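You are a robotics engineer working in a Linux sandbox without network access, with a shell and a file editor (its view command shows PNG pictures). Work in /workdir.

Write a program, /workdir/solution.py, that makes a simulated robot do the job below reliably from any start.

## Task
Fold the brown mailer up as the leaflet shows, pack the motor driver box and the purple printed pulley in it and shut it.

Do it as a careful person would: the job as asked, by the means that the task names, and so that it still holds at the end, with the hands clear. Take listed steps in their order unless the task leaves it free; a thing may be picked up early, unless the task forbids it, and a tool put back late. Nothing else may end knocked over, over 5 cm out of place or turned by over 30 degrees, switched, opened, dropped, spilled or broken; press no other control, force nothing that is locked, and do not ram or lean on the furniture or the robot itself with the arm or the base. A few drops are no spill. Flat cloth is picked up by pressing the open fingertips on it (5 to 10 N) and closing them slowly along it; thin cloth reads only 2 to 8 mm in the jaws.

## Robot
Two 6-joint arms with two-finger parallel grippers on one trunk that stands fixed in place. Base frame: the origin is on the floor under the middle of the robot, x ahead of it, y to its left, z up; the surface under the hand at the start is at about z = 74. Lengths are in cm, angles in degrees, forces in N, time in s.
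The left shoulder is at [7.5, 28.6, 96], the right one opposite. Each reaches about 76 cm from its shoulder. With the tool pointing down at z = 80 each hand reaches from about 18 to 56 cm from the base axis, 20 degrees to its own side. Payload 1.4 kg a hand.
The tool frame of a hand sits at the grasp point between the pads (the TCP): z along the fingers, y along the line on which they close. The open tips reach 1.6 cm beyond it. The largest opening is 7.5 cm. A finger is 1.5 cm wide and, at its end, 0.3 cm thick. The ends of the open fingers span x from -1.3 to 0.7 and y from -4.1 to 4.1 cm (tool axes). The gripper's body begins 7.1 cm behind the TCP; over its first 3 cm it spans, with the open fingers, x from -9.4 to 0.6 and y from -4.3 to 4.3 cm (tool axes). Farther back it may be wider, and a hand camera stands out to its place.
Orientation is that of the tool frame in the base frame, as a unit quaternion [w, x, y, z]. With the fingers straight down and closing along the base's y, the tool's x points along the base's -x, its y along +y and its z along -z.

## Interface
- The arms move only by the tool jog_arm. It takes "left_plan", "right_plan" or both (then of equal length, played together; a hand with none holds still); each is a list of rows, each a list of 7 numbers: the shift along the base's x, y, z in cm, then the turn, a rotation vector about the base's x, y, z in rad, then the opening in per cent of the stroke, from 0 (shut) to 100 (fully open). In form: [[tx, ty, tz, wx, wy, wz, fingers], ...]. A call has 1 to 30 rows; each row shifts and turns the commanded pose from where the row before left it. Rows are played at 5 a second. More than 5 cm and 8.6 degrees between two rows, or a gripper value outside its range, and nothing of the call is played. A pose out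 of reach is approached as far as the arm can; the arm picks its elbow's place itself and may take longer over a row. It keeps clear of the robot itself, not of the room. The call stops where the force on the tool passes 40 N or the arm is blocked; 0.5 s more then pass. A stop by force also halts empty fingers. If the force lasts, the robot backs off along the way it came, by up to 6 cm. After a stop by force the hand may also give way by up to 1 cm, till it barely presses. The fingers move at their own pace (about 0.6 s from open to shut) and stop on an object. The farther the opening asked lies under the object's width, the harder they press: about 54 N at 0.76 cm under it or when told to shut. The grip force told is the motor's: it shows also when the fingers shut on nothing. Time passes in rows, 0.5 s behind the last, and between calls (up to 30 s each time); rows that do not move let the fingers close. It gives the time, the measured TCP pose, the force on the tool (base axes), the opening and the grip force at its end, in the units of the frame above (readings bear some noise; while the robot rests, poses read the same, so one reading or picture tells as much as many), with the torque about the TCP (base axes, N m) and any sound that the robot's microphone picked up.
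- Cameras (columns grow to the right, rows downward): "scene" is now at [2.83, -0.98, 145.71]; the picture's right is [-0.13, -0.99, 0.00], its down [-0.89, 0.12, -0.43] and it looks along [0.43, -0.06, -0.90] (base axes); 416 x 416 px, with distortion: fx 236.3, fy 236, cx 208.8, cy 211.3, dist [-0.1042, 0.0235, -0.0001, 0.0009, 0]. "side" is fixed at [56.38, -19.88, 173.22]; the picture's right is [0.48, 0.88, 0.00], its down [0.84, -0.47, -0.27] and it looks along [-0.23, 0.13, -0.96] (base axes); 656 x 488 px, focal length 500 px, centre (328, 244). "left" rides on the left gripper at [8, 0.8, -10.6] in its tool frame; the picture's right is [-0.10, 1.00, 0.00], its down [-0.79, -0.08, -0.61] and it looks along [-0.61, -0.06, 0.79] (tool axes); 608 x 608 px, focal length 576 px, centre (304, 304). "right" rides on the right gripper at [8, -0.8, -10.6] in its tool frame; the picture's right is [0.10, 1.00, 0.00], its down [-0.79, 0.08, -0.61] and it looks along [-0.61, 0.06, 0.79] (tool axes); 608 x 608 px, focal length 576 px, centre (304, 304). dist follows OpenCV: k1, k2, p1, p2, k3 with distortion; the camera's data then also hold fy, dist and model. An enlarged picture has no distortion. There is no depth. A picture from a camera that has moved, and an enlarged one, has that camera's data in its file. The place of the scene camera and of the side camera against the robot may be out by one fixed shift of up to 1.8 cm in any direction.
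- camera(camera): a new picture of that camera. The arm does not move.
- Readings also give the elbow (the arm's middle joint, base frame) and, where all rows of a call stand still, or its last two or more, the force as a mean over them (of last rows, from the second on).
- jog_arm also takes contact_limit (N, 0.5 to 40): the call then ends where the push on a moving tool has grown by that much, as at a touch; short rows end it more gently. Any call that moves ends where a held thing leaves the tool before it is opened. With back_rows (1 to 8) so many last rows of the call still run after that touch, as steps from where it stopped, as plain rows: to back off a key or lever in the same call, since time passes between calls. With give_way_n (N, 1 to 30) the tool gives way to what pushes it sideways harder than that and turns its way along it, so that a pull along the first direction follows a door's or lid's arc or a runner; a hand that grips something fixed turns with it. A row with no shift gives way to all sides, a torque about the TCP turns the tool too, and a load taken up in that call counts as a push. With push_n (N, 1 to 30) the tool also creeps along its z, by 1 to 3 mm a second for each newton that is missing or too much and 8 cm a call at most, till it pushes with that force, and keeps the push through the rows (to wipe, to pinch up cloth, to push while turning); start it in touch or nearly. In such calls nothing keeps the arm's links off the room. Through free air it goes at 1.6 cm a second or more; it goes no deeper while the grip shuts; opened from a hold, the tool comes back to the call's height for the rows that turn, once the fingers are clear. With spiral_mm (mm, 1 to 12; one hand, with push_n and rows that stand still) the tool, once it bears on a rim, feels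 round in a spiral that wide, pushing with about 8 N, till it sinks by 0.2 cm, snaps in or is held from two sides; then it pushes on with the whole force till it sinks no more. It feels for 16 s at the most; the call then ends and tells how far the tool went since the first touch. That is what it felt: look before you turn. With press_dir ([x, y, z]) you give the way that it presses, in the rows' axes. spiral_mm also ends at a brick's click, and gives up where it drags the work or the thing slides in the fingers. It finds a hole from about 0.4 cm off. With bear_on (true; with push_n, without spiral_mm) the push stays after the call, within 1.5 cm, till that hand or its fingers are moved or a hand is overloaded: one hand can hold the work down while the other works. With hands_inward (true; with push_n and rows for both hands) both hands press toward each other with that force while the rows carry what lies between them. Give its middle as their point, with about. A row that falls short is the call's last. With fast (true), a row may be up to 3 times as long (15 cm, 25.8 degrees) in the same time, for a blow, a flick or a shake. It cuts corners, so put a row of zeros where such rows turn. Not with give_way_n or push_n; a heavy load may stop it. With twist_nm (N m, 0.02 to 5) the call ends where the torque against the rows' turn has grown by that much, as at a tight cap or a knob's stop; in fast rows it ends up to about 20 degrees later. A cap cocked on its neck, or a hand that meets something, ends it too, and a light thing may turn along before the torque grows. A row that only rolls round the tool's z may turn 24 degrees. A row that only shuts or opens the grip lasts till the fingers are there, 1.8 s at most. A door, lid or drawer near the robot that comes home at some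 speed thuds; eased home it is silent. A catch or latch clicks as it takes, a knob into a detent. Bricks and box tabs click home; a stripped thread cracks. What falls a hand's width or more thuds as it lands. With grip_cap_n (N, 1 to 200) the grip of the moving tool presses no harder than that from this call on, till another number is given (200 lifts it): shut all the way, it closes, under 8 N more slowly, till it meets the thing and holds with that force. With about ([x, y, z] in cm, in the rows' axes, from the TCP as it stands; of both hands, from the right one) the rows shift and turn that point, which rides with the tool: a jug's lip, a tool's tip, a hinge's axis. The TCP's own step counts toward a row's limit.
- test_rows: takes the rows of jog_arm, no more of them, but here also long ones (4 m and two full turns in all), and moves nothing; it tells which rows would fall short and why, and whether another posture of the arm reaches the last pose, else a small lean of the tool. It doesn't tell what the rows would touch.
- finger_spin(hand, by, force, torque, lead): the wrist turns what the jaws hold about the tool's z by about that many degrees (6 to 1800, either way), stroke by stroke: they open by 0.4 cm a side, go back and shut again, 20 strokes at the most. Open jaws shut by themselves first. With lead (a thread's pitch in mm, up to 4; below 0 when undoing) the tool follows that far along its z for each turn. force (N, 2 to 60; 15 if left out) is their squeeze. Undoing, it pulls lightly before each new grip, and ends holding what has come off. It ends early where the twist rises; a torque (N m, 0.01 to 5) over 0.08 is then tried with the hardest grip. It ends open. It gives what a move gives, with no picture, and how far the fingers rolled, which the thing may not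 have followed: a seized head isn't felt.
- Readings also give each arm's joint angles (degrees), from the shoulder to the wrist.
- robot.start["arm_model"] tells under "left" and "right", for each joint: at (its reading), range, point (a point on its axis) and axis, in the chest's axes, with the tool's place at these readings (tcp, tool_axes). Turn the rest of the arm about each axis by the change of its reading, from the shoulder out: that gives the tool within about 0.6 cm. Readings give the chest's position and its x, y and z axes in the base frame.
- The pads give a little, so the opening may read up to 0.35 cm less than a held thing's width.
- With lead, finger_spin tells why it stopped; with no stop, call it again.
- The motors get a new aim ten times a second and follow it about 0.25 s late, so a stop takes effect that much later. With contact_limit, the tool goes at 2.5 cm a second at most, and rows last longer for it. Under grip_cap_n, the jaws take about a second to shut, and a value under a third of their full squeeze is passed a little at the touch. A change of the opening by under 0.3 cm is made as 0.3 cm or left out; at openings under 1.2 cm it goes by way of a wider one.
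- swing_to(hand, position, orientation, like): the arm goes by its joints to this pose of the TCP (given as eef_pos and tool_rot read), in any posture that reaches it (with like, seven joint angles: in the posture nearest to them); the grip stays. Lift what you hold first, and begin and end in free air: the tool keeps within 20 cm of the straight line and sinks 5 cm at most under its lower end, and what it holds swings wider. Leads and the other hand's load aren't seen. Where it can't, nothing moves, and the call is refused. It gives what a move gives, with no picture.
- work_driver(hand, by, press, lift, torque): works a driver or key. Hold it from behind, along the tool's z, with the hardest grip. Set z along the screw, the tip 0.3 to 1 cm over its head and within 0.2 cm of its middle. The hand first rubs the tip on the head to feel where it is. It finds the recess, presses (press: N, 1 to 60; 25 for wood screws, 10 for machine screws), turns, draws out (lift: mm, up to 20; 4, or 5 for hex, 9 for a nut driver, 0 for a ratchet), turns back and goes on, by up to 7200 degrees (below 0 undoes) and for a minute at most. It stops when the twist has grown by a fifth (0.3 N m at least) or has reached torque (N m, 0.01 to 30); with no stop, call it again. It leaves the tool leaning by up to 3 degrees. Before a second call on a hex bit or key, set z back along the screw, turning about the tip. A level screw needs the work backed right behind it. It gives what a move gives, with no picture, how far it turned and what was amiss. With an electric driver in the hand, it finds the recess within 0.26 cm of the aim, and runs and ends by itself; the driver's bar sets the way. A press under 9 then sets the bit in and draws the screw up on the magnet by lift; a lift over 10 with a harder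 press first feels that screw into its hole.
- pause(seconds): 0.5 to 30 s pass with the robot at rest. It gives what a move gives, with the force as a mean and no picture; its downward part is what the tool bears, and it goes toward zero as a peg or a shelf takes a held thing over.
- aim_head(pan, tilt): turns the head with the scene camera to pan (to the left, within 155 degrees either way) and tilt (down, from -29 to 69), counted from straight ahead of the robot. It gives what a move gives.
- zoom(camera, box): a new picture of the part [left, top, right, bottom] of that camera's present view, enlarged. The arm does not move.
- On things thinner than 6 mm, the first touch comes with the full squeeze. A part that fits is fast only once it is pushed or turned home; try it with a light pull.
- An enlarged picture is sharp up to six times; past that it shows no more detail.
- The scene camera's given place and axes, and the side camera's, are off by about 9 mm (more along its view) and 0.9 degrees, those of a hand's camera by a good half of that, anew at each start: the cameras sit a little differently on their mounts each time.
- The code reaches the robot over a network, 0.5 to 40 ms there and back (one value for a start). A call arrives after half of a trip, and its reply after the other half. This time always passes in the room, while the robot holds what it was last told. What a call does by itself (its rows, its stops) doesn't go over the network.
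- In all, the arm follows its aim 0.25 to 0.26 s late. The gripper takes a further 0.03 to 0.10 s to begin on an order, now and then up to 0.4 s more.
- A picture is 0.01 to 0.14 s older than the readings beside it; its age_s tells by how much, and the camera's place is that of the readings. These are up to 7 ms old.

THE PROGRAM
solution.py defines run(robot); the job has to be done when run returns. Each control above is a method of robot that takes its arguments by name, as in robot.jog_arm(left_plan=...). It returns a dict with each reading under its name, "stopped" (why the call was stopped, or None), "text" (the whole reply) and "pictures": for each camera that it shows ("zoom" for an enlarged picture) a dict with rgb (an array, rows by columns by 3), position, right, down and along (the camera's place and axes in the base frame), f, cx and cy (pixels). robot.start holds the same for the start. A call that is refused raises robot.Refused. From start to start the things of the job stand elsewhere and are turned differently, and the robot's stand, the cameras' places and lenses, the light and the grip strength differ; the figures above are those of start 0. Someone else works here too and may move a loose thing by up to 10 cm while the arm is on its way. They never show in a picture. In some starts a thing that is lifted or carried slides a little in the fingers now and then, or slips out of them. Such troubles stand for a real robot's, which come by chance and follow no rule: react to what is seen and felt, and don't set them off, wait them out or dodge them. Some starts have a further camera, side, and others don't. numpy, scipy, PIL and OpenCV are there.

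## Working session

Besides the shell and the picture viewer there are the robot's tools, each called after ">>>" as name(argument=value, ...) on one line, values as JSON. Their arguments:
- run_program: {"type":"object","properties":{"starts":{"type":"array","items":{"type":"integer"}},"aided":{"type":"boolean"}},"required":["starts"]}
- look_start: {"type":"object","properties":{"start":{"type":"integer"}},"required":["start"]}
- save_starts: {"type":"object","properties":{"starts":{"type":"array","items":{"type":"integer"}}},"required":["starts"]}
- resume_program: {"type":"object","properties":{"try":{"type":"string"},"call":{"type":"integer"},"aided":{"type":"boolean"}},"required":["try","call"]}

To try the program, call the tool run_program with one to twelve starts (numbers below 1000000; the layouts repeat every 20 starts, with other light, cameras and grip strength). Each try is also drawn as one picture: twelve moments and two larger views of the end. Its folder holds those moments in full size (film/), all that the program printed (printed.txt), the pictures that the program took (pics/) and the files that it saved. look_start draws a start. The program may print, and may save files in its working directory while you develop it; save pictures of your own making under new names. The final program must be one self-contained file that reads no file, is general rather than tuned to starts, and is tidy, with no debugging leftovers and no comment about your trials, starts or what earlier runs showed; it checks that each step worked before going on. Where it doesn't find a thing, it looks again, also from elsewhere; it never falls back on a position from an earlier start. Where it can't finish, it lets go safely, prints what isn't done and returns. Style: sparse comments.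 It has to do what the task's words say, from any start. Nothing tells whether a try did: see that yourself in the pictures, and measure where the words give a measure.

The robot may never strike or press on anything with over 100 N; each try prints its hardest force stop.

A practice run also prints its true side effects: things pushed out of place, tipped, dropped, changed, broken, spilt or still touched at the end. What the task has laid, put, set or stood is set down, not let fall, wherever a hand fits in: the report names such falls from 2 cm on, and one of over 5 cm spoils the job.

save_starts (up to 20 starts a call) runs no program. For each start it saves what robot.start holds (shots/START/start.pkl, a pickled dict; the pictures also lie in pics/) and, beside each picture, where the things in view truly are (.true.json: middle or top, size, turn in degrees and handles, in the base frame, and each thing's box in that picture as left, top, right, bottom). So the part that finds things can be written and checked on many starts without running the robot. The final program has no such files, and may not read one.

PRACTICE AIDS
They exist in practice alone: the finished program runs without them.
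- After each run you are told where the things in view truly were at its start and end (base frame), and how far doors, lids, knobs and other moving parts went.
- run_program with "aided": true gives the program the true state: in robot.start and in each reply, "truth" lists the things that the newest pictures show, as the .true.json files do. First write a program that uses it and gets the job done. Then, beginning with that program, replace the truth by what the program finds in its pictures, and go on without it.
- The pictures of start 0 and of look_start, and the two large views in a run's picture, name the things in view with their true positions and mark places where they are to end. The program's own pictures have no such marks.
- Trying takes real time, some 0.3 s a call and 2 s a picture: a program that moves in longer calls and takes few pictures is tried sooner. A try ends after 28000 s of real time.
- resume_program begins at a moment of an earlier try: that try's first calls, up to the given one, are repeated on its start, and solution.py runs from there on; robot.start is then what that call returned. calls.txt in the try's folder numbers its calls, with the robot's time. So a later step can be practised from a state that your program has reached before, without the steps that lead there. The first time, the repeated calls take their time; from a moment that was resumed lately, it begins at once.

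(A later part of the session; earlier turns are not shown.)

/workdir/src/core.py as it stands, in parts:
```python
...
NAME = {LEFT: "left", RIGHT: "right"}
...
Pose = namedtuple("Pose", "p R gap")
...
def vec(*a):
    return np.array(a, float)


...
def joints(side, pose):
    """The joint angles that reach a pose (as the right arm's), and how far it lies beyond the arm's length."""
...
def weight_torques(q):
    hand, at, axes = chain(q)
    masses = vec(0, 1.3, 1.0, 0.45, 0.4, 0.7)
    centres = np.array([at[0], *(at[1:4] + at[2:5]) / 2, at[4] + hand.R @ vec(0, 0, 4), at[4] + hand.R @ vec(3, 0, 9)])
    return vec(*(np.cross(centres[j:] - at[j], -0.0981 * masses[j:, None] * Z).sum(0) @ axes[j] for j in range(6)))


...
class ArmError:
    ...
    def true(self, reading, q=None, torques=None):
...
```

```bash
cd /workdir; cat dev/harness.py dev/tools.py dev/exp_c.py dev/exp.py dev/p.sh dev/l.sh
```

```text
import os, sys, glob, pickle, time, traceback
sys.path[:0]=['/workdir/src']
from core import *
np.set_printoptions(precision=2, suppress=True, linewidth=220)
LOG=[None]
def log(*a):
    if LOG[0] is None: LOG[0]=open('log.txt','a')
    print(*a,file=LOG[0],flush=True)
import builtins; builtins.note=log
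class Spy:
    """wraps the robot: counts calls, keeps truth, logs odd replies"""
    def __init__(s,robot): s.robot=robot; s.start=robot.start; s.Refused=robot.Refused; s.n=0; s.T={}; s.last=robot.start; s.pic0=robot.start.get('pictures'); s.note(robot.start)
    def note(s,r):
        for t in r.get('truth') or []: s.T[t['name'].replace('brown mailer ','')]=dict(t,t=s.n)
    def __getattr__(s,name):
        f=getattr(s.robot,name)
        def call(**kw):
            r=f(**kw); s.n+=1; s.note(r)
            if name=='camera' and kw['camera']=='scene': s.pic0={**s.pic0,'scene':r['pictures']['scene']}
            if name=='jog_arm':
                with open('jog.pkl','ab') as f_: pickle.dump((s.n,kw,{k:v for k,v in r.items() if k not in('pictures','truth')}),f_)
            if name not in('zoom','camera','test_rows'):
                s.last=r
                extra=[l for l in r['text'].split('\n') if l and not l.startswith(('clock','left_','right_','chest','head','left joints','right joints')) and 'stops so far' not in l]
                if extra or r['stopped']: log('   !!',s.n,r['clock'],r['stopped'],str(extra)[:230].replace('hand out of reach, approached as far as the arm can','OOR'))
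            return r
        return call
SPY=[None]
def short(n): return n.replace('left ','L').replace('right ','R').replace('wall','').replace('front ear','fe').replace('back ear','be').replace('lid wing','wing').replace('flap','').replace(' ','')
SEEN={}
def truth(tag='',more='',full=False):
    s=SPY[0]; t=s.T.get('brown mailer')
    if not t: log(s.n,tag,more); return
    c=t['centre']; m=f"M{c[0]},{c[1]},{t['yaw']+90:.0f}"+(f" z{c[2]-74.15:.1f} t{t['tilt']}" if t['tilt']>1 or c[2]>74.35 else '')
    now={short(n):(t['now'],'' if t['t']==s.n else '?') for n,t in sorted(s.T.items()) if 'now' in t}
    out=[f'{k}={a:.0f}{q}' for k,(a,q) in now.items() if (abs(a)>=1.5 if full else abs(a-SEEN.get(k,0))>=2)]
    SEEN.update({k:a for k,(a,q) in now.items() if full or abs(a-SEEN.get(k,0))>=2})
    log(f"{s.n} {tag}:",*([m] if full or m!=SEEN.get('M') else []),*out,more); SEEN['M']=m
def true_place():
    t=SPY[0].T['brown mailer']; return Place(t['centre'][0],t['centre'][1],t['yaw']+90)
def state(arms,side,box=None,ref=(0,0,1.6)):
    r=arms.read(side); p=r.p+r.R@vec(ref[0],ref[1]*side,ref[2]); R=box.R.T if box else np.eye(3)
    log(f"      {NAME[side][0]} tip{box.local(p) if box else p} e{R@arms.lag(side)} r{np.degrees(turn_between(arms.aim[side].R,r.R)).round(0)} F{(R@vec(*arms.now[NAME[side]+'_force'])).round(0)} w{r.gap} room{joint_room(side,r):.0f}")
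def project(pic,P):
    d=np.atleast_2d(P)-pic['position']
    z=d@pic['along']; x=d@pic['right']/z; y=d@pic['down']/z
    if pic.get('dist') is not None:
        k1,k2,p1,p2,k3=pic['dist']; r2=x*x+y*y; g=1+k1*r2+k2*r2**2+k3*r2**3
        x,y=x*g+2*p1*x*y+p2*(r2+2*x*x),y*g+p1*(r2+2*y*y)+2*p2*x*y
    return np.c_[pic['cx']+pic['f']*x,pic['cy']+pic.get('fy',pic['f'])*y]
def save(name,pic):
    os.makedirs('s',exist_ok=True); cv2.imwrite(f's/{SPY[0].n:03d}_{name}.png',np.ascontiguousarray(pic['rgb'][:,:,::-1]))
def snap(name,P,half=18,cams=('scene',)):
    s=SPY[0]
    for cam in cams:
        if cam not in('left','right') and cam not in s.pic0: continue
        if cam in('left','right'): save(name+cam[0],s.camera(camera=cam)['pictures'][cam]); continue
        pic=s.pic0[cam]; c=project(pic,P)[0]; r=half*pic['f']/((P-pic['position'])@pic['along'])
        H,W=pic['rgb'].shape[:2]
        save(name+cam[1],s.zoom(camera=cam,box=[int(b) for b in(max(0,c[0]-r),max(0,c[1]-r),min(W,c[0]+r),min(H,c[1]+r))])['pictures']['zoom'])
def key(r): return '_'.join(f'{x:.1f}' for x in [r['clock'],*r['left_eef_pos'],*r['right_eef_pos']])
def drive(robot,Job,stages,until=None):
    spy=SPY[0]=Spy(robot); done=[]
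    job=Job(spy); pickle.dump({k:v for k,v in robot.start.items() if k not in('pictures','truth')},open('jog.pkl','wb'))
    if robot.start['clock']>1:
        f='/workdir/dev/ck/'+key(robot.start)+'.pkl'
        if not os.path.exists(f):
            r=robot.start; d=lambda g:np.abs(np.array(list(map(float,os.path.basename(g)[:-4].split('_'))))-np.array(list(map(float,key(r).split('_'))))).max()
            f=min(glob.glob('/workdir/dev/ck/*.pkl'),key=d); log('nearest checkpoint',d(f))
        D=pickle.load(open(f,'rb')); done=D['done']; spy.n=D['n']; spy.pic0=D['pic0']; spy.T={**D['T'],**spy.T}
        for t in spy.T.values():
            if t['t']==0: t['t']=spy.n
        vars(job.arms).update(D['aim'])
        for k,v in D['job'].items():
            if k=='eyes': vars(job.eyes).update(v)
            else: setattr(job,k,v)
        if not hasattr(job,'link'): job.link=(true_place(),job.card.place)
        log('resumed after',done[-1],spy.n)
    for st in stages:
        name=st if isinstance(st,str) else st[0]+str(st[1])
        if name in done: continue
        t0=time.time()
        try:
            getattr(job,st)() if isinstance(st,str) else getattr(job,st[0])(*st[1:])
        except Exception:
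            log(traceback.format_exc()[-900:]); truth('error'); return
        done=done+[name]
        if name=='calibrate': job.link=(true_place(),job.card.place)
        job.arms.now=spy.pause(seconds=0.5)
        truth('='+name,full=True)
        J={k:v for k,v in vars(job).items() if k not in('robot','arms','eyes')}
        if hasattr(job,'eyes'): J['eyes']={k:v for k,v in vars(job.eyes).items() if k not in('robot','arms')}
        pickle.dump(dict(done=done,n=spy.n,aim={k:v for k,v in vars(job.arms).items() if k not in('robot','now')},job=J,pic0=spy.pic0,T=spy.T),open('/workdir/dev/ck/'+key(spy.last)+'.pkl','wb'))
        log(f'CK {name} call {spy.n} clock {spy.last["clock"]:.0f} real {time.time()-t0:.0f}')
        if name==until: break
from harness import *
from job import *
import job, geo
def true_angles():
    out={}
    for n,t in SPY[0].T.items():
        if 'now' not in t: continue
        w=n.split(); side={'left':LEFT,'right':RIGHT}.get(w[0]); r=' '.join(w[1:] if side else w)
        r={'front wall':'front','back wall':'back','tuck flap':'tuck','lid wing':'wing','outer wall':'outer','wall top':'top','inner wall':'inner'}.get(r,r)
        k=(r,side) if side else r
        if k in PANELS: out[k]=t['now']
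    return out
def f1(v,n=1): return ','.join(f'{x:.{n}f}' for x in v)
class Base(job.Job):
    def true_card(s):
        a,b=s.link; t=true_place(); o=b.point(*a.local(t.origin)); return Card(o[0],o[1],t.yaw-a.yaw+b.yaw,true_angles())
    def look(s,tag='look',half=26):
        view=s.eyes.scene(s.card.place.point(3,0,3),half); s.card=s.true_card(); s.keep(view,tag)
    def keep(s,view,tag):
        os.makedirs('v',exist_ok=True); pickle.dump((view.rgb.astype(np.uint8),view.f,view.centre,view.eye,view.axes,s.true_card(),{k:tuple(s.arms.read(k)) for k in NAME}),open(f'v/{SPY[0].n:03d}_{tag}.pkl','wb'))
    def at(s,side,at,angles,gap=0.0,ref=(0,0,1.6),force=None): return s.card.place.pose(side,at,tool(*angles),gap,ref,force)
    def report(s,name,sides,ref=None):
        a=s.arms; c=s.true_card(); R=s.card.place.R.T; out=[]
        for k in sides:
            r=a.read(k); p=r.p+r.R@(vec(*(ref or(0,0,1.6)))*vec(1,k,1)); F=R@vec(*a.now[NAME[k]+'_force'])
            out.append(f"| {NAME[k][0]} {f1(c.place.local(p))} e{f1(R@a.lag(k))} F{f1(F,0)} w{r.gap:.1f} j{joint_room(k,r):.0f} {geo.contacts(k,r,c)}")
        truth(name,' '.join(out))
        with open('rec.pkl','ab') as f: pickle.dump((SPY[0].n,name,c,{k:tuple(a.read(k)) for k in NAME}),f)
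    def step(s,name,side,poses,step=1.0,turn=6,ref=None,**kw):
        goals=poses if side is None else {side:poses}
        ok=s.arms.move(goals,step=step,turn=turn,**kw); s.report(name,goals,ref); return ok
    def pic(s,name,u=0,v=0,half=18,cams=('scene',)):
        t=true_place(); snap(name,t.point(u,v,3),half,cams)
    def holding(s,side,u,v,z=0,force=None): return s.at(side,(u,v,THICK+z),(-90,0,35),OPEN,(0.6,0,1.6),force)
    def hold(s,side,u,v,force=16):
        assert s.arms.travel({side:s.holding(side,u,v,2)})
        s.arms.move({side:[s.holding(side,u,v,0),s.holding(side,u,v,0,(0,0,-force))]},step=1.0)
    def release(s,*sides):
        here={k:s.arms.read(k)._replace(gap=s.arms.aim[k].gap) for k in sides}
        s.arms.move({k:[p,shifted(p,4*Z)] for k,p in here.items()},step=1.5)
    def tip(s,side,ref=(0,0,1.6)):
        p=s.arms.read(side); return s.card.place.local(p.p+p.R@(vec(*ref)*vec(1,side,1)))*vec(1,side,1)
    def pry(s,side,edge,out,height,angles,gap=6.0,push=13):
        ref=(0.6*np.sign(angles[2]),np.sign(angles[1])*gap/2,1.6); out=vec(*out,0); edge=vec(*edge,0); a=s.arms
        def P(d,z,f=0,fz=0): return s.at(side,edge+d*out+z*Z,angles,gap,ref,-f*out-fz*Z)
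        assert a.travel({side:P(1.5,2)})
        s.step('push',side,[P(1.3,0,0,3),P(0,0,push,3)],step=.6,ref=ref)
        z0=s.tip(side,ref)[2]; z=1.4
        for _ in range(6):
            a.move({side:P(0,z,push)},step=.4); h=s.tip(side,ref)[2]-z0
            if h>height-.2: break
            z+=np.clip(.6*(height-h),.3,.8)
        s.report('up',[side],ref)
        a.move({side:P(1.3,h)},step=.8); truth('free')
from tools import *
W=('wing',RIGHT)
class Job(Base):
    def wing(s):
        s.look(); side=RIGHT
        s.hold(-side,16.5,5,24); s.look()
        s.pry(side,(17.7,13.1),(0,1),2.8,(0,15,0))
        s.release(-side); s.look()
    def G(s,card,back,e,base=0,gap=0,v=9.2,out=0):
        return card.bent(('back',back),('lid',0),('base',base),(W,e)).pose(W,RIGHT,(17.8,v+out,0),tool(0,90,0),gap)
    def back(s):
        side=RIGHT; a=s.arms; s.hold(-side,-1.5,2); s.look(); c=s.card
        P=lambda v,z,g,f=None:s.at(side,(17.8,v,z),(0,42,0),g,(0,g/2+.3,1.6),f)
        a.travel({side:P(14.7,2,5)})
        s.step('push',side,[P(14.4,0.1,5,(0,0,-2)),P(11.5,.1,5,(0,-1,-1)),P(9.6,.3,4)],step=.8)
        s.step('close',side,[P(9.4,.5,2),P(9.2,.6,1)],rest=2)
        s.step('pinch',side,[s.G(c,0,48)],rest=4)
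        s.step('t30',side,[s.G(c,t,e) for t,e in((15,45),(30,42))],step=1.5)
        s.step('t65',side,[s.G(c,t,e) for t,e in((48,40),(65,38))],step=1.5)
        s.step('t45',side,[s.G(c,45,38)],step=1.5)
        s.release(-side); s.park(-side); s.report('alone',[side])
    def carry(s):
        side=RIGHT; c=Card(32,2,0); a=s.arms
        s.step('lift',side,[shifted(a.aim[side],10*Z)],step=1.5,rest=3); s.pic('hang',4,0,26)
        s.step('carry',side,[shifted(s.G(c,40,35),10*Z),s.G(c,40,35)],step=1.5,turn=4)
        s.step('down',side,[s.G(c,32,32)])
        s.step('open',side,[s.G(c,32,32,gap=4)],rest=3)
        s.step('out',side,[s.G(c,32,32,gap=4,out=6)],step=2); s.look()
    def over(s):
        side=RIGHT; a=s.arms; s.hold(-side,0,17.5); s.look()
        def F(t,v=5.2,below=0,angles=(0,50,10)): return s.at(side,(WALL_U+18.5*cos(t)+below*sin(t),v,18.5*sin(t)-below*cos(t)),angles)
        t=s.card.angles['back']
        a.move({side:F(t,14,5)}); s.step('under',side,[F(t,5.2,5)],step=2)
        s.step('t60',side,[F(t,below=2.5) for t in(45,60)],step=2)
        s.step('t90',side,[F(75,below=1.5),F(90,below=.7)],step=2)
        s.step('t120',side,[F(t,angles=(0,40,0)) for t in(105,120)],step=2)
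        s.step('t148',side,[F(t,angles=(0,30,-10)) for t in(135,148)],step=2); s.pic('over',0,0,26)
        s.step('t70',side,[F(t,angles=(0,40,0)) for t in(130,110,90)]+[F(70,below=2),F(60,below=3),F(60,14,3)],step=3)
        s.release(-side); s.park(-side); s.look(); s.pic('end',4,0,26)
    def front(s):
        a=s.arms; s.look(); c=s.card; t=c.angles['back']
        a.move({RIGHT:s.G(c,t,35,gap=6,out=6)}); s.step('in',RIGHT,[s.G(c,t,35,gap=6)],step=2)
        s.step('pinch',RIGHT,[s.G(c,t,35)],rest=4)
        s.step('tilt',RIGHT,[s.G(c,60,35,15),s.G(c,57,35,35)],step=2); s.pic('tilt',0,0,26)
        def L(base,front,gap=0,out=0,side=0):
            return c.bent(('base',base),('front',front)).pose('front',LEFT,(-6.3-out,4.5,-side),rot(Y,-90)@tool(-90,0,15),gap)
        log(a.travel({LEFT:L(35,30,OPEN,7,1.2)},18))
        s.step('in',LEFT,[L(35,30,OPEN,0,1.2)],step=2)
        s.step('pinch',LEFT,[L(35,30,3,0,.5),L(35,30)],rest=4); s.pic('pinch',0,0,26)
        def both(name,states): s.step(name,None,{LEFT:[L(b,f) for b,f,k in states],RIGHT:[s.G(c,k,38,b) for b,f,k in states]},step=1.5,turn=5)
        both('t90',[(18,60,60),(0,90,60)])
        both('t143',[(-12,108,58),(-24,126,56),(-36,144,55)]); s.pic('over',0,0,26)
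        both('t75',[(-24,126,56),(-12,105,60),(0,85,65),(0,72,66)])
        s.step('open',None,{LEFT:[L(0,72,4)],RIGHT:[s.G(c,66,38,gap=4)]},rest=3)
        s.step('out',None,{LEFT:[L(0,72,4,7)],RIGHT:[s.G(c,66,38,gap=4,out=6)]},step=2); s.park(); s.look(); s.pic('end',0,0,26)
    def grip_front(s,front,gap=0,out=0,force=0):
        p=s.card.bent(('front',front)).pose('front',RIGHT,(-6.7-out,5.5,0),rot(Y,-90)@tool(-90,0,28),gap)
        return pushing(RIGHT,p,-force*Z)
    def take(s):
        a=s.arms; s.look()
        a.travel({RIGHT:s.grip_front(80,OPEN,7)},16); s.step('in',RIGHT,[s.grip_front(78,OPEN)],step=2)
        s.step('pinch',RIGHT,[s.grip_front(75)],rest=4); s.H=s.grip_front(75,force=6); s.step('press',RIGHT,[s.H]); s.look()
    def ears(s,side):
        a=s.arms
        for wall,sign,angles in(('front',-1,(-90,0,35)),('back',1,(0,48,0))):
            E=(wall+' ear',side)
            def P(e,up=0,out=0):
                p=s.card.bent((E,e)).frame(E); at=s.card.place.local(p.p+p.R@vec(sign*7.9,side*12.6,-.6))*vec(1,side,1)
                return s.at(side,at+up*Z+out*Y,angles)
            a.travel({side:P(-25,2,5)},9); s.step('start',side,[P(-30)],step=2)
            s.step('e60',side,[P(e) for e in(0,30,60)],step=1.5)
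            s.step('e125',side,[P(e) for e in(85,105,125,145)],step=1.5)
            s.step('out',side,[P(100,1,2),P(100,5,7)],step=3)
        s.look(); s.pic('ears',0,4*side,18)
    def rolled(s,side,angle):
        o=s.card.place.point(0,-side*SIDE_V); R=rot(s.card.place.R[:,0],side*angle)
        return Pose(o+R@(s.H.p-o),R@s.H.R,s.H.gap)
    def raise_(s,side):
        a=s.arms; c=s.card
        def P(v,z,tilt,g,f=None): return s.at(side,(-1.5,v,z),(0,tilt,5),g,(0,-g/2,1.6),f)
        a.travel({side:P(24,2,52,0)},9); s.step('roll',-side,[shifted(s.rolled(side,12),.8*Z)],turn=4); s.pic('roll',0,4*side,22)
        s.step('under',side,[P(23.5,.5,52,0),P(19,.5,52,0)],step=1.5); s.step('down',-side,[s.H],turn=4)
        O=lambda t,tilt,r=9.8:P(SIDE_V+r*cos(t)+.5*sin(t),.14+r*sin(t)-.5*cos(t),tilt,0)
        s.step('o40',side,[O(20,55),O(40,50)],step=1.5)
        s.step('o65',side,[O(52,45),O(65,38)],step=1.5)
        s.H=s.grip_front(93,force=6); s.step('upright',-side,[s.H],turn=4)
        s.step('o90',side,[O(78,30),O(90,20)],step=1.2); s.look(); s.pic('o90',0,4*side,14)
    def inner(s,side,v,z,tilt,g,f=None): return s.at(side,(-1.5,v,z),(0,tilt,5),g,(0,-g/2,1.6),f)
    def half(s,side):
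        a=s.arms; P=lambda *x:s.inner(side,*x)
        s.H=s.grip_front(88,force=6); s.step('88',-side,[s.H],turn=4)
        s.step('r30',side,[P(8.6,10,20,1),P(6.8,9.8,20,5.2)],step=.8)
        s.step('r60',side,[P(5.2,8.5,20,5.2)],step=.8)
        s.step('r95',side,[P(4.7,6.6,20,5.3),P(4.9,5.6,20,5.1)],step=.8,rest=2); s.pic('r95',0,4*side,14)
        p=a.read(-side)._replace(gap=5); s.step('letgo',-side,[p],rest=3); s.step('up',-side,[shifted(p,-7*p.R[:,2])],step=2); s.look()
    def upright(s,side):
        a=s.arms
        def F(t,v=2,below=0,r=19.5): return s.at(-side,(WALL_U+r*cos(t)+below*sin(t),v,r*sin(t)-below*cos(t)),(0,35,10))
        t=s.card.angles['back']
        s.step('round',-side,[s.at(-side,(0,20,16),(0,35,10)),F(t,18,4),F(t,2,4)],step=3,turn=7)
        s.step('b70',-side,[F(60,below=1.5),F(70,below=1)],step=1.5)
        s.step('b85',-side,[F(85,below=.7)],step=1.5)
        s.step('b97',-side,[F(97,below=.5)],step=1.5,rest=2); s.look(); s.pic('upright',0,0,20)
        s.step('off',-side,[F(75,below=2)],step=1.5,rest=3); s.look()
        s.step('off',-side,[F(70,18,below=2),s.at(-side,(0,20,16),(0,35,10))],step=3); s.look()
    def retake(s,side):
        a=s.arms
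        a.travel({RIGHT:s.grip_front(85,OPEN,7)},16); s.step('in',RIGHT,[s.grip_front(82,OPEN)],step=2)
        s.step('pinch',RIGHT,[s.grip_front(82)],rest=4); s.H=s.grip_front(89,force=6); s.step('press',RIGHT,[s.H]); s.look(); s.pic('retake',0,0,20)
    def lock(s,side):
        a=s.arms; P=lambda *x:s.inner(side,*x)
        s.step('r120',side,[P(5.4,4.0,15,4.4)],step=.8,rest=2)
        s.step('r150',side,[P(6.6,2.5,8,3.1)],step=.8,rest=2); s.pic('r150',0,4*side,14)
        s.step('r170',side,[P(7.9,1.7,0,1.9)],step=.8,rest=2)
        s.step('shut',side,[P(9,1.5,0,0)],rest=5); s.pic('shut',0,4*side,14)
        s.step('down',side,[P(9,1.5,0,0,(0,0,-20))],rest=3); s.step('ease',side,[P(9,1.5,0,0)],rest=1)
        s.step('open',side,[P(7,1.5,0,4)],rest=3); s.look(); s.pic('end',0,4*side,14,('scene','side'))
    def crease(s):
        side=RIGHT; a=s.arms; s.hold(-side,0,19.5); s.look()
        def F(t,r=18.5,v=5.2,below=0,angles=(0,50,10),f=None): return s.at(side,(WALL_U+r*cos(t)+below*sin(t),v,.14+r*sin(t)-below*cos(t)),angles,0,(0,0,1.6),f)
        t=s.card.angles['back']
        a.move({side:F(t,18.5,14,5)}); s.step('under',side,[F(t,below=5)],step=2)
        s.step('t90',side,[F(75,below=1.5),F(90,below=.7)],step=2)
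        s.step('t120',side,[F(t,angles=(0,40,0)) for t in(105,120)],step=2)
        s.step('t150',side,[F(135,15,angles=(0,30,-10)),F(150,11,angles=(0,20,-10))],step=2)
        s.step('t165',side,[F(165,8,angles=(0,10,-10))],step=1,rest=2); s.pic('over',0,0,26)
        for f in(2,5): s.step(f'f{f}',side,[F(173,7,angles=(0,10,-10),f=(0,0,-f))],rest=2)
        s.pic('flat',0,0,26)
        s.step('t120',side,[F(165,8,angles=(0,10,-10)),F(150,11,angles=(0,20,-10)),F(135,15,angles=(0,30,-10)),F(120,angles=(0,40,0))],step=2)
        s.step('t70',side,[F(100,below=1),F(80,below=3),F(80,18.5,14,3)],step=3)
        s.release(-side); s.park(-side); s.look(); s.pic('end',4,0,26)
    def flat(s):
        side=RIGHT; a=s.arms; s.look()
        def F(t,r=4.6,v=1,below=0,angles=(0,10,0),f=None): return s.at(side,(WALL_U+r*cos(t)+below*sin(t),v,.14+r*sin(t)-below*cos(t)),angles,0,(0,0,1.6),f)
        a.travel({side:F(136,below=2)}); s.step('touch',side,[F(137,below=.14)])
        for t,f in((142,4),(146,8),(150,12),(158,14),(166,16),(170,22)): s.step(f'f{f}',side,[F(t,below=.14,f=(.4*f*cos(t+90),0,-f))],rest=2)
        s.pic('flat',0,0,26)
        s.step('up',side,[F(160,below=.14),F(140,below=1),F(120,below=3)],step=2); s.park(side); s.look()
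    def drag(s):
        a=s.arms; s.hold(LEFT,0,17,10); s.hold(RIGHT,0,17,10)
        s.step('drag',None,{k:[s.holding(k,8,17,0,(6,0,-10))] for k in NAME},step=1); s.release(LEFT,RIGHT); s.park(); s.look()
    def again(s,f):
        side=RIGHT; a=s.arms; s.hold(-side,0,19.5); s.look()
        def F(t,r=18.5,v=5.2,below=0,angles=(0,50,10),f=None): return s.at(side,(WALL_U+r*cos(t)+below*sin(t),v,.14+r*sin(t)-below*cos(t)),angles,0,(0,0,1.6),f)
        t=s.card.angles['back']
        a.move({side:F(t,12,16,4)}); s.step('under',side,[F(t,12,below=4)],step=2)
        s.step('t120',side,[F(t,12,angles=(0,40,0)) for t in(90,105,120)],step=2)
        s.step('t135',side,[F(128,8,3,.2,angles=(0,25,0)),F(135,5.4,1,.2,angles=(0,10,0))],step=1.5)
        for t,k in((145,.4),(152,.7),(160,1)): s.step(f'f{k*f:.0f}',side,[F(t,5.4,1,.14,(0,10,0),(0,0,-k*f))],rest=2)
        s.step('up',side,[F(150,5.4,1,.14,(0,10,0)),F(130,5.4,1,.5,(0,10,0)),F(120,10,3,1,(0,25,0)),F(100,12,5,2,(0,40,0)),F(75,12,5,3),F(75,12,16,3)],step=2); s.release(-side); s.park(); s.look()
STAGES=['calibrate','wing','back','carry','over','crease','flat','drag',('again',22),('again',28)]
from tools import *
class Job(Base):
    def wander(s):
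        rng=np.random.default_rng(1); a=s.arms; s.card=Card(33,0,0)
        P=lambda k,x:s.at(k,x[:3],x[3:],3)
        for _ in range(7):
            x=vec(rng.uniform(-3,10),rng.uniform(14,20),rng.uniform(7,14),rng.choice([0,-45,-90]),rng.uniform(0,20),rng.uniform(0,25)); a.move({k:P(k,x) for k in NAME})
            for _ in range(6):
                x=x+np.r_[rng.normal(0,1,3)*rng.choice([.3,1,2])*(1,.6,.6),rng.normal(0,3,3)*rng.choice([0,1])]; a.move({k:P(k,x) for k in NAME},step=1.5)
STAGES=['wander']
#!/bin/bash
cd /workdir; dev/l.sh "$3"; G=1.3 python3 dev/sheet.py ${1:-4} ${2:-320} "$(ls -d runs/* | tail -1)/s/*"
#!/bin/bash
# l.sh [from-pattern] : log of last run
d=${D:-$(ls -d /workdir/runs/* | tail -1)}; echo $d; sed -n "/${1:-.}/,\$p" $d/log.txt | grep -v ' look ' | cut -c1-${W:-200}; tail -5 $d/printed.txt
```

```bash
cd /workdir; cat dev/geo.py dev/show.py dev/sheet.py
```

```text
from card import *
from scipy.spatial import ConvexHull
def box(x0,x1,y0,y1,z0,z1): return np.array([(x,y,z) for x in(x0,x1) for y in(y0,y1) for z in(z0,z1)],float)
def cyl(c,r,z0,z1): return np.array([(c[0]+r*cos(a),c[1]+r*sin(a),z) for a in range(0,360,30) for z in(z0,z1)],float)
def parts(side,gap):
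    P={}
    for n,s in(('f+',side),('f-',-side)):
        P[n]=np.array([(x,s*(gap/2+y),z) for z,xs,t in((1.6,(-.6,.65),.3),(-5.0,(-6.5,.65),2.1),(-7.1,(-8.4,.65),2.1)) for x in xs for y in(0,t)])
    P['body']=box(-9.4,.6,-4.5,4.5,-10.1,-7.1); P['motor']=cyl((-4.42,0),3.2,-20,-10.1)
    P['cam']=box(7,11.2,.8*side-2.1,.8*side+2.1,-13.6,-9.4); P['rod']=box(-1,8,-.8,.8,-14,-12.5)
    return P
def faces(V):
    h=ConvexHull(V,qhull_options='QJ'); return V[h.simplices]
def cloud(V,d):
    out=[]
    for a,b,c in faces(V):
        n=int(max(np.linalg.norm(b-a),np.linalg.norm(c-a),np.linalg.norm(c-b))/d)+1
        i,j=np.mgrid[0:n+1,0:n+1].reshape(2,-1); k=i+j<=n
        out.append(a+np.outer(i[k]/n,b-a)+np.outer(j[k]/n,c-a))
    P=np.vstack(out); return P[np.unique((P/d*1.5).round(),axis=0,return_index=True)[1]]
_C={}
def clouds(side,gap):
    k=side,round(gap,1)
    if k not in _C: _C[k]={n:cloud(V,.3 if n[0]=='f' else .7) for n,V in parts(*k).items()}
    return _C[k]
def pname(k): return k if isinstance(k,str) else 'RxL'[k[1]+1]+''.join(w[0] for w in k[0].split()[:-1])+k[0].split()[-1]
def pdist(outline,L):
    a=np.array(outline); b=np.roll(a,-1,0); uv=L[:,None,:2]
    t=np.clip(((uv-a)*(b-a)).sum(2)/(((b-a)**2).sum(1)+1e-9),0,1)
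    e=np.linalg.norm(uv-a-t[...,None]*(b-a),axis=2).min(1)*~inside(outline,L)
    return np.hypot(e,np.maximum(np.abs(L[:,2])-THICK/2,0))
def contacts(side,pose,card,near=.35):
    out=[]
    for n,C in clouds(side,pose.gap).items():
        W=C@pose.R.T+pose.p
        if W[:,2].min()<TABLE+near: out.append(f'{n}/T{W[:,2].min()-TABLE:+.1f}')
        for (k,p),R,t in zip(PANELS.items(),card.R,card.t):
            L=(W-t)@R; m=np.abs(L[:,2])<near+.2
            if not m.any(): continue
            d=pdist(p[3],L[m])
            if d.min()<near:
                hit=d<=d.min()+.03; c=C[m][hit]
                out.append(f"{n}/{pname(k)}"+(f"{d.min():.1f}" if d.min()>.04 else '*')+f"@{1.6-c[:,2].mean():.0f}")
    return ' '.join(out)
def clearance(side,pose,card,skip=(),names=None,cap=3.0):
    """least distance of the hand's parts (not the skipped (part initial, panel) pairs) from card and table"""
    best=(cap,'')
    for n,C in clouds(side,pose.gap).items():
        if names and n[0] not in names: continue
        W=C@pose.R.T+pose.p
        if (n[0],'T') not in skip: best=min(best,(W[:,2].min()-TABLE,n+'/T'))
        for (k,p),R,t in zip(PANELS.items(),card.R,card.t):
            if (n[0],k) in skip: continue
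            L=(W-t)@R; o=np.array(p[3]); m=(np.abs(L[:,2])<best[0]+.15)&(L[:,:2]>o.min(0)-best[0]).all(1)&(L[:,:2]<o.max(0)+best[0]).all(1)
            if m.any(): best=min(best,(pdist(p[3],L[m]).min(),n+'/'+pname(k)))
    return best
def render(card,hands,az,el,size=330,half=17,centre=(2,0,6),txt='',extra=()):
    pl=card.place; R=pl.R@rot(Z,az)@rot(Y,el); look,left,up=R.T; c=pl.point(*centre); k=size/2/half
    im=np.full((size,size,3),235,np.uint8); zb=np.full((size,size),1e9,np.float32)
    def pr(P): d=P-c; return np.c_[size/2-k*d@left,size/2-k*d@up,d@look]
    yy,xx=np.mgrid[:size,:size]
    def poly(P,col,edge=True):
        Q=pr(P); n=sum(np.cross(P[i]-P[0],P[i+1]-P[0]) for i in range(1,len(P)-1)); n=n/(np.linalg.norm(n)+1e-9)
        m=np.zeros((size,size),np.uint8); pts=[(Q[:,:2]*8).round().astype(np.int32)]; cv2.fillPoly(m,pts,1,shift=3)
        if edge: cv2.polylines(m,pts,True,2,1,shift=3)
        co=np.linalg.lstsq(np.c_[Q[:,:2],np.ones(len(Q))],Q[:,2],rcond=None)[0]
        z=np.clip(co[0]*xx+co[1]*yy+co[2],Q[:,2].min(),Q[:,2].max()); w=(m>0)&(z<zb+.02); zb[w]=z[w]
        im[w]=np.array(col)*(.55+.45*abs(n@(look*.6-up*.64+left*.48))); im[w&(m==2)]=(30,40,60)
    poly(np.array([pl.point(u,v,-.05) for u,v in((-17,-35),(32,-35),(32,35),(-17,35))]),(215,215,215),False)
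    for o in card.outlines(): poly(o,(110,170,225))
    for side,pose in hands.items():
        for n,V in parts(side,pose.gap).items():
            for f in faces(V): poly(f@pose.R.T+pose.p,{'f+':(80,190,80),'f-':(200,120,60)}.get(n,(140,140,140)),False)
    for V in extra:
        for f in faces(V): poly(f,(200,80,180),False)
    cv2.putText(im,txt,(3,14),0,.45,(0,0,200),1,cv2.LINE_AA); return im
def sheet(ims,cols,path='/workdir/v/a.png'):
    ims=list(ims)+[ims[0]*0]*(-len(ims)%cols)
    cv2.imwrite(path,np.vstack([np.hstack(ims[i:i+cols]) for i in range(0,len(ims),cols)]))
import sys,glob,pickle,os; sys.path[:0]=['/workdir/src','/workdir/dev']
from geo import *
# show.py n1,n2 az:el,az:el [half] [u,v,z]
d=os.environ.get('D') or sorted(glob.glob('/workdir/runs/*'))[-1]; recs=[]
with open(d+'/rec.pkl','rb') as f:
    try:
        while 1: recs.append(pickle.load(f))
    except EOFError: pass
want=sys.argv[1].split(','); views=[tuple(map(float,v.split(':'))) for v in sys.argv[2].split(',')]
half=float(sys.argv[3]) if len(sys.argv)>3 else 15; c=tuple(map(float,sys.argv[4].split(','))) if len(sys.argv)>4 else (0,0,6)
ims=[render(card,{k:Pose(*p) for k,p in h.items()},az,el,300,half,c,f'{n} {name}') for n,name,card,h in recs if str(n) in want or name in want for az,el in views]
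sheet(ims,min(4,len(ims)))
import sys,glob,cv2,numpy as np,os
# usage: sheet.py cols size files/globs...
cols,size=int(sys.argv[1]),int(sys.argv[2])
fs=[f for g in sys.argv[3:] for f in sorted(glob.glob(g))]
rows=(len(fs)+cols-1)//cols
W=np.zeros((rows*size,cols*size,3),np.uint8)
for i,f in enumerate(fs):
    im=cv2.imread(f); k=size/max(im.shape[:2]); im=cv2.resize(im,None,fx=k,fy=k,interpolation=cv2.INTER_AREA if k<1 else cv2.INTER_CUBIC)[:size,:size]
    g=float(os.environ.get('G',1))
    if g!=1: im=(255*(im/255)**(1/g)).astype(np.uint8)
    cv2.putText(im,os.path.basename(f)[:-4],(3,im.shape[0]-5),0,0.45,(255,0,0),1,cv2.LINE_AA)
    W[i//cols*size:i//cols*size+im.shape[0],i%cols*size:i%cols*size+im.shape[1]]=im
cv2.imwrite('/workdir/v/a.png',W); print(len(fs),W.shape)
```

```bash
cd /workdir; cat > dev/fric.py <<'E'
import sys,glob,pickle; sys.path[:0]=['/workdir/src']
from core import *
np.set_printoptions(precision=2,suppress=True,linewidth=200)
def load(f):
    out=[]
    with open(f,'rb') as h:
        try:
            while 1: out.append(pickle.load(h))
        except EOFError: pass
    return out
def rd(r,side):
    w,x,y,z=r[NAME[side]+'_tool_rot']; return Pose(vec(*r[NAME[side]+'_eef_pos']),Rotation.from_quat([x,y,z,w]).as_matrix(),0)
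def series(d,side):
    L=load(d+'/jog.pkl'); sent=rd(L[0],side); S=[]; qr=joints(side,sent)[0]
    for n,kw,r in L[1:]:
        qs=[joints(side,sent)[0]]
        for row in kw.get(NAME[side]+'_plan',[]):
            sent=Pose(sent.p+row[:3],Rotation.from_rotvec(row[3:6]).as_matrix()@sent.R,0); qs.append(joints(side,sent)[0])
        got=rd(r,side); S.append((np.array(qs),qr,joints(side,got)[0],sent,got,r)); qr=S[-1][2]
    return S
if __name__=='__main__':
  for d in sorted(glob.glob('runs/048*')):
    for side in NAME:
        S=series(d,side); E=np.array([s[2]-s[0][-1] for s in S]); D=np.array([s[0][-1]-s[1] for s in S]); T=np.array([weight_torques(s[2]) for s in S])
        print(d,side)
        for j in range(6):
            big=np.abs(D[:,j])>2.0
            A=np.c_[np.ones(big.sum()),-np.sign(D[big,j]),T[big,j]]
            c=np.linalg.lstsq(A,E[big,j],rcond=None)[0]
            print('  j',j,'n',big.sum(),'c',c,'rms',(E[big,j]-A@c).std().round(2),'all',E[:,j].std().round(2),'T',T[:,j].mean().round(1),T[:,j].std().round(2))
E
python3 dev/fric.py
```

```text
runs/048_start27 1
  j 0 n 12 c [-0.25  0.14  0.  ] rms 0.16 all 0.24 T 0.0 0.0
  j 1 n 22 c [ 0.48  0.27 -0.03] rms 0.19 all 0.31 T 6.6 0.87
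  j 2 n 29 c [ 0.16  0.29 -0.08] rms 0.19 all 0.31 T 4.6 0.28
  j 3 n 21 c [0.05 0.29 0.04] rms 0.22 all 0.34 T 0.2 0.29
  j 4 n 14 c [-0.05  0.23  0.23] rms 0.22 all 0.26 T 0.0 0.12
  j 5 n 16 c [-0.29  0.23 -2.07] rms 0.16 all 0.25 T -0.0 0.02
runs/048_start27 -1
  j 0 n 13 c [-0.18  0.22  0.  ] rms 0.1 all 0.21 T 0.0 0.0
  j 1 n 22 c [-0.13  0.28  0.05] rms 0.2 all 0.34 T 6.6 0.88
  j 2 n 30 c [ 0.92  0.22 -0.23] rms 0.22 all 0.31 T 4.6 0.29
  j 3 n 21 c [-0.01  0.31  0.09] rms 0.16 all 0.29 T 0.2 0.29
  j 4 n 16 c [-0.16  0.2   0.22] rms 0.17 all 0.26 T 0.0 0.12
  j 5 n 18 c [-0.3   0.23 -0.44] rms 0.12 all 0.22 T -0.0 0.02
runs/048_start43 1
  j 0 n 12 c [-0.24  0.05  0.  ] rms 0.14 all 0.23 T 0.0 0.0
  j 1 n 25 c [ 0.02  0.32 -0.02] rms 0.24 all 0.36 T 6.5 0.87
  j 2 n 29 c [ 2.27  0.23 -0.49] rms 0.33 all 0.41 T 4.6 0.29
  j 3 n 21 c [0.04 0.2  0.3 ] rms 0.32 all 0.39 T 0.2 0.29
  j 4 n 16 c [-0.06  0.21  0.5 ] rms 0.17 all 0.26 T 0.0 0.12
  j 5 n 18 c [-0.14  0.37  0.72] rms 0.21 all 0.31 T -0.0 0.02
runs/048_start43 -1
  j 0 n 12 c [-0.11  0.18  0.  ] rms 0.16 all 0.21 T 0.0 0.0
  j 1 n 23 c [0.18 0.27 0.01] rms 0.24 all 0.36 T 6.6 0.88
  j 2 n 30 c [ 0.33  0.2  -0.15] rms 0.21 all 0.31 T 4.6 0.29
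  j 3 n 22 c [0.18 0.22 0.02] rms 0.23 all 0.34 T 0.2 0.29
  j 4 n 16 c [ 0.01  0.26 -0.3 ] rms 0.2 all 0.27 T 0.0 0.12
  j 5 n 19 c [-0.23  0.2  -0.3 ] rms 0.18 all 0.22 T -0.0 0.02
runs/048_start75 1
  j 0 n 13 c [-0.06  0.18  0.  ] rms 0.11 all 0.2 T 0.0 0.0
  j 1 n 25 c [ 0.59  0.29 -0.06] rms 0.14 all 0.33 T 6.6 0.88
  j 2 n 29 c [ 1.35  0.22 -0.3 ] rms 0.18 all 0.29 T 4.6 0.29
  j 3 n 23 c [-0.17  0.24 -0.06] rms 0.13 all 0.28 T 0.2 0.29
  j 4 n 15 c [-0.01  0.21  0.22] rms 0.14 all 0.25 T 0.0 0.12
  j 5 n 16 c [-0.04  0.21 -3.65] rms 0.15 all 0.22 T -0.0 0.02
runs/048_start75 -1
  j 0 n 12 c [-0.07  0.08  0.  ] rms 0.13 all 0.19 T 0.0 0.0
  j 1 n 23 c [ 0.67  0.28 -0.07] rms 0.18 all 0.35 T 6.5 0.88
  j 2 n 29 c [-0.15  0.25  0.05] rms 0.22 all 0.31 T 4.6 0.29
  j 3 n 23 c [-0.24  0.25 -0.51] rms 0.2 all 0.33 T 0.2 0.29
  j 4 n 15 c [-0.04  0.17  0.51] rms 0.17 all 0.22 T 0.0 0.12
  j 5 n 16 c [-0.16  0.2  -1.54] rms 0.2 all 0.25 T -0.0 0.02
```

```bash
cd /workdir; cat > /tmp/f2.py <<'E'
import sys; sys.path[:0]=['/workdir/dev']
from fric import *
S=series('runs/048_start43',RIGHT)
for qs,q0,q1,sent,got,r in S[:24]:
    print(len(qs)-1,(qs[-1]-q0).round(1),(q1-qs[-1]).round(1),(got.p-sent.p).round(2))
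for d in sorted(glob.glob('runs/048*')):
  for side in NAME:
    S=series(d,side); e=np.array([s[4].p-s[3].p for s in S]); print(e.mean(0),e.std(0))
E
python3 /tmp/f2.py
```

```text
13 [ -28.5   -0.2   34.6  -31.9  -11.5 -118. ] [ 0.3 -0.3 -0.5  0.7  0.4  0.3] [0.08 0.07 0.37]
1 [-1.7 -2.9  4.  -1.3 -1.9 -0.8] [ 0.3  0.7 -0.6  0.4  0.4  0. ] [ 0.01  0.04 -0.14]
1 [ 1.3 -1.   0.7 -0.7  2.1  1.5] [-0.   0.5 -0.4  0.4  0.  -0.2] [-0.02 -0.03 -0.11]
1 [ 0.1 -0.7  0.1  0.1 -0.   0.3] [ 0.2  0.6 -0.2  0.2  0.  -0. ] [-0.11  0.07 -0.23]
1 [-0.2 -1.6  1.3 -0.3 -0.   0. ] [ 0.1  0.5 -0.5  0.2  0.1 -0.1] [ 0.15  0.09 -0.06]
1 [-1.1  1.3 -1.2  1.3 -0.3 -5.9] [-0.  -0.6  0.6 -0.4  0.   0. ] [-0.07 -0.04  0.08]
2 [ 0.9 -0.6  4.1 -3.2 -0.1  0.9] [-0.1  0.2 -0.   0.3  0.1 -0. ] [-0.11 -0.12 -0.05]
13 [ -1.   -6.2  -3.5 -14.   14.   92.8] [-0.2  0.4 -0.2  0.2 -0.2 -0.3] [-0.03 -0.08 -0.16]
2 [ 0.8 -0.1  2.6 -0.9  3.5 -0.2] [-0.5  0.1 -0.6  0.6 -0.8 -0.2] [ 0.11 -0.08  0.14]
1 [ 1.1  0.3  1.6 -2.1  2.7  0.9] [-0.4 -0.3 -0.3  0.5 -0.4 -0.4] [ 0.09 -0.14  0.26]
1 [ 0.7  0.8 -0.6 -0.1  0.5  0.7] [-0.4 -0.4  0.2  0.1 -0.5 -0.4] [-0.07 -0.17  0.11]
1 [-0.5 -0.4  2.4 -3.9  2.  -1.5] [-0.1  0.2 -0.3  0.5 -0.3 -0.3] [-0.06  0.02 -0.02]
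1 [ 0.5  0.3  0.2 -0.8  0.5  0.7] [-0.2 -0.2 -0.1  0.3 -0.3 -0.3] [-0.02 -0.11  0.14]
1 [-0.5  0.3 -1.3  0.9  0.  -0.3] [ 0.1 -0.  -0.  -0.2 -0.1 -0. ] [0.08 0.15 0.05]
3 [ -1.8 -10.3  15.    1.6 -18.3   2.7] [-0.1  0.2 -1.   1.   0.3 -0.5] [ 0.22 -0.12  0.25]
2 [-1.7  3.7 -5.4  3.2 -1.8  2.1] [-0.   0.  -0.2  0.2  0.1 -0.8] [ 0.09 -0.08  0.06]
3 [-0.6  5.6 -4.7 -3.1  1.3  0.9] [-0.2  0.3 -0.5  0.6 -0.4 -0.4] [ 0.03 -0.04  0.06]
1 [ 0.  -3.7  5.5 -6.6 -0.8 -1.5] [-0.2  0.7 -0.8  0.6 -0.1 -0.3] [ 0.17 -0.07 -0.04]
4 [  1.3 -14.6   8.    5.9   0.5   1.4] [-0.2  0.7 -0.7 -0.1 -0.5 -0.4] [0.35 0.09 0.02]
1 [-0.3 -0.5  0.3  0.8 -1.  -1.1] [ 0.1  0.5 -0.3 -0.1  0.2  0.1] [ 0.18  0.02 -0.06]
1 [ 1.3 -0.9  0.7 -0.1  0.3  1.3] [-0.4  0.8 -0.5 -0.  -0.1 -0.4] [ 0.3  -0.11 -0.09]
2 [-4.1 15.5 -8.1 -4.9 -0.6 -4.4] [-0.1  0.6 -0.4  0.   0.  -0.1] [ 0.16 -0.07 -0.14]
2 [ 2.4 -0.2 -2.7  2.2  0.6  2.3] [-0.2  0.4 -0.  -0.4 -0.3 -0.2] [ 0.11 -0.02 -0.17]
3 [-0.3  6.5 -9.1  2.6 -2.5  0.4] [-0.   0.2  0.2 -0.4  0.2 -0. ] [ 0.07 -0.06 -0.18]
[ 0.12  0.06 -0.04] [0.12 0.08 0.09]
[ 0.1  -0.06 -0.05] [0.1  0.09 0.09]
[0.01 0.07 0.01] [0.13 0.12 0.12]
[ 0.09 -0.04  0.01] [0.12 0.08 0.13]
[ 0.07  0.01 -0.08] [0.11 0.08 0.1 ]
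[ 0.08  0.01 -0.11] [0.12 0.08 0.1 ]
```

```bash
cd /workdir; ls shots | head -30 | tr '\n' ' '; ls shots/0 shots/0/pics; python3 - <<'E'
import json,glob
for s in range(20):
    T={}
    for f in glob.glob(f'shots/{s}/pics/*.true.json')+glob.glob(f'shots/{s}/*.true.json'):
        d=json.load(open(f)); d=d if isinstance(d,list) else d.get('things',d)
        for t in d: T[t['name']]=t
    if s==0: print([(k) for k in T if 'mailer ' not in k])
    o=f'{s:2d}'
    for k,t in T.items():
        if 'mailer ' in k or 'post' in k: continue
        c=t.get('centre') or t.get('top')
        o+=f" {k.split()[-1][:4]}({c[0]:.0f},{c[1]:.0f}"+(f",{t['yaw']+90:.0f}" if 'mailer' in k else '')+')'
    print(o)
E
```

```text
0 1 10 11 12 13 14 15 16 17 18 19 2 3 4 5 6 7 8 9 shots/0:
pics
start.pkl

shots/0/pics:
000_left.json
000_left.png
000_left.true.json
000_right.json
000_right.png
000_right.true.json
000_scene.json
000_scene.png
000_scene.true.json
000_side.json
000_side.png
000_side.true.json
['brown mailer', 'motor driver box', 'purple printed pulley']
 0 mail(30,-4,-14) box(48,24) pull(47,-42)
 1 mail(33,4,-18) box(44,36) pull(51,-26)
 2 mail(36,-10,0) box(44,29) pull(48,-36) t-sh(62,-52)
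 3 mail(31,7,-13) box(48,46) pull(46,-18) t-sh(57,-37) napk(55,59)
 4 mail(25,11,-5) box(37,36) pull(40,-22)
 5 mail(36,8,24) box(48,40) pull(51,-24) t-sh(62,-42) napk(60,54)
 6 mail(29,10,6) box(45,32) pull(45,-22)
 7 mail(36,7,0) box(52,38) pull(48,-23) t-sh(62,-42) napk(60,54)
 8 mail(32,6,0) box(43,35) pull(44,-19)
 9 mail(37,-8,-8) box(46,25) pull(48,-34)
10 mail(24,-8,-3) box(36,23) pull(39,-38)
11 mail(37,-4,2) box(46,21) pull(51,-31) t-sh(62,-52) napk(60,44)
12 mail(41,2,-20) box(52,31) pull(54,-27)
13 mail(37,-3,15) box(48,26) pull(49,-31)
14 mail(40,1,17) box(49,36) pull(54,-24) t-sh(67,-42)
15 mail(39,-10,0) box(56,25) pull(57,-40) napk(65,39) t-sh(67,-57)
16 mail(35,6,21) box(46,35) pull(46,-23)
17 mail(30,-13,2) box(39,21) pull(46,-40)
18 mail(32,-2,-29) box(41,27) pull(44,-36)
19 mail(34,-5,15) box(45,31) pull(50,-28)
```

```bash
cd /workdir; python3 - <<'E'
import cv2,numpy as np
a=cv2.imread('shots/10/pics/000_scene.png'); 
import glob
fs=glob.glob('shots/10/pics/*.png'); print(fs)
ims=[cv2.resize(cv2.imread(f),None,fx=480/cv2.imread(f).shape[0],fy=480/cv2.imread(f).shape[0]) for f in sorted(fs) if 'scene' in f or 'side' in f]
cv2.imwrite('v/a.png',np.hstack(ims))
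E
cat shots/10/pics/000_scene.json | head -c 600
```

```text
['shots/10/pics/000_scene.png', 'shots/10/pics/000_left.png', 'shots/10/pics/000_right.png', 'shots/10/pics/000_side.png']
{"position": [2.26, -1.06, 145.3], "right": [-0.1533, -0.9882, 0.0], "down": [-0.9126, 0.1415, -0.3837], "along": [0.3791, -0.0588, -0.9235], "f": 210.3, "cx": 208.8, "cy": 211.3, "fy": 210.0, "dist": [-0.1042, 0.0235, -0.0001, 0.0009, 0], "model": "radial", "age_s": 0.04}
```

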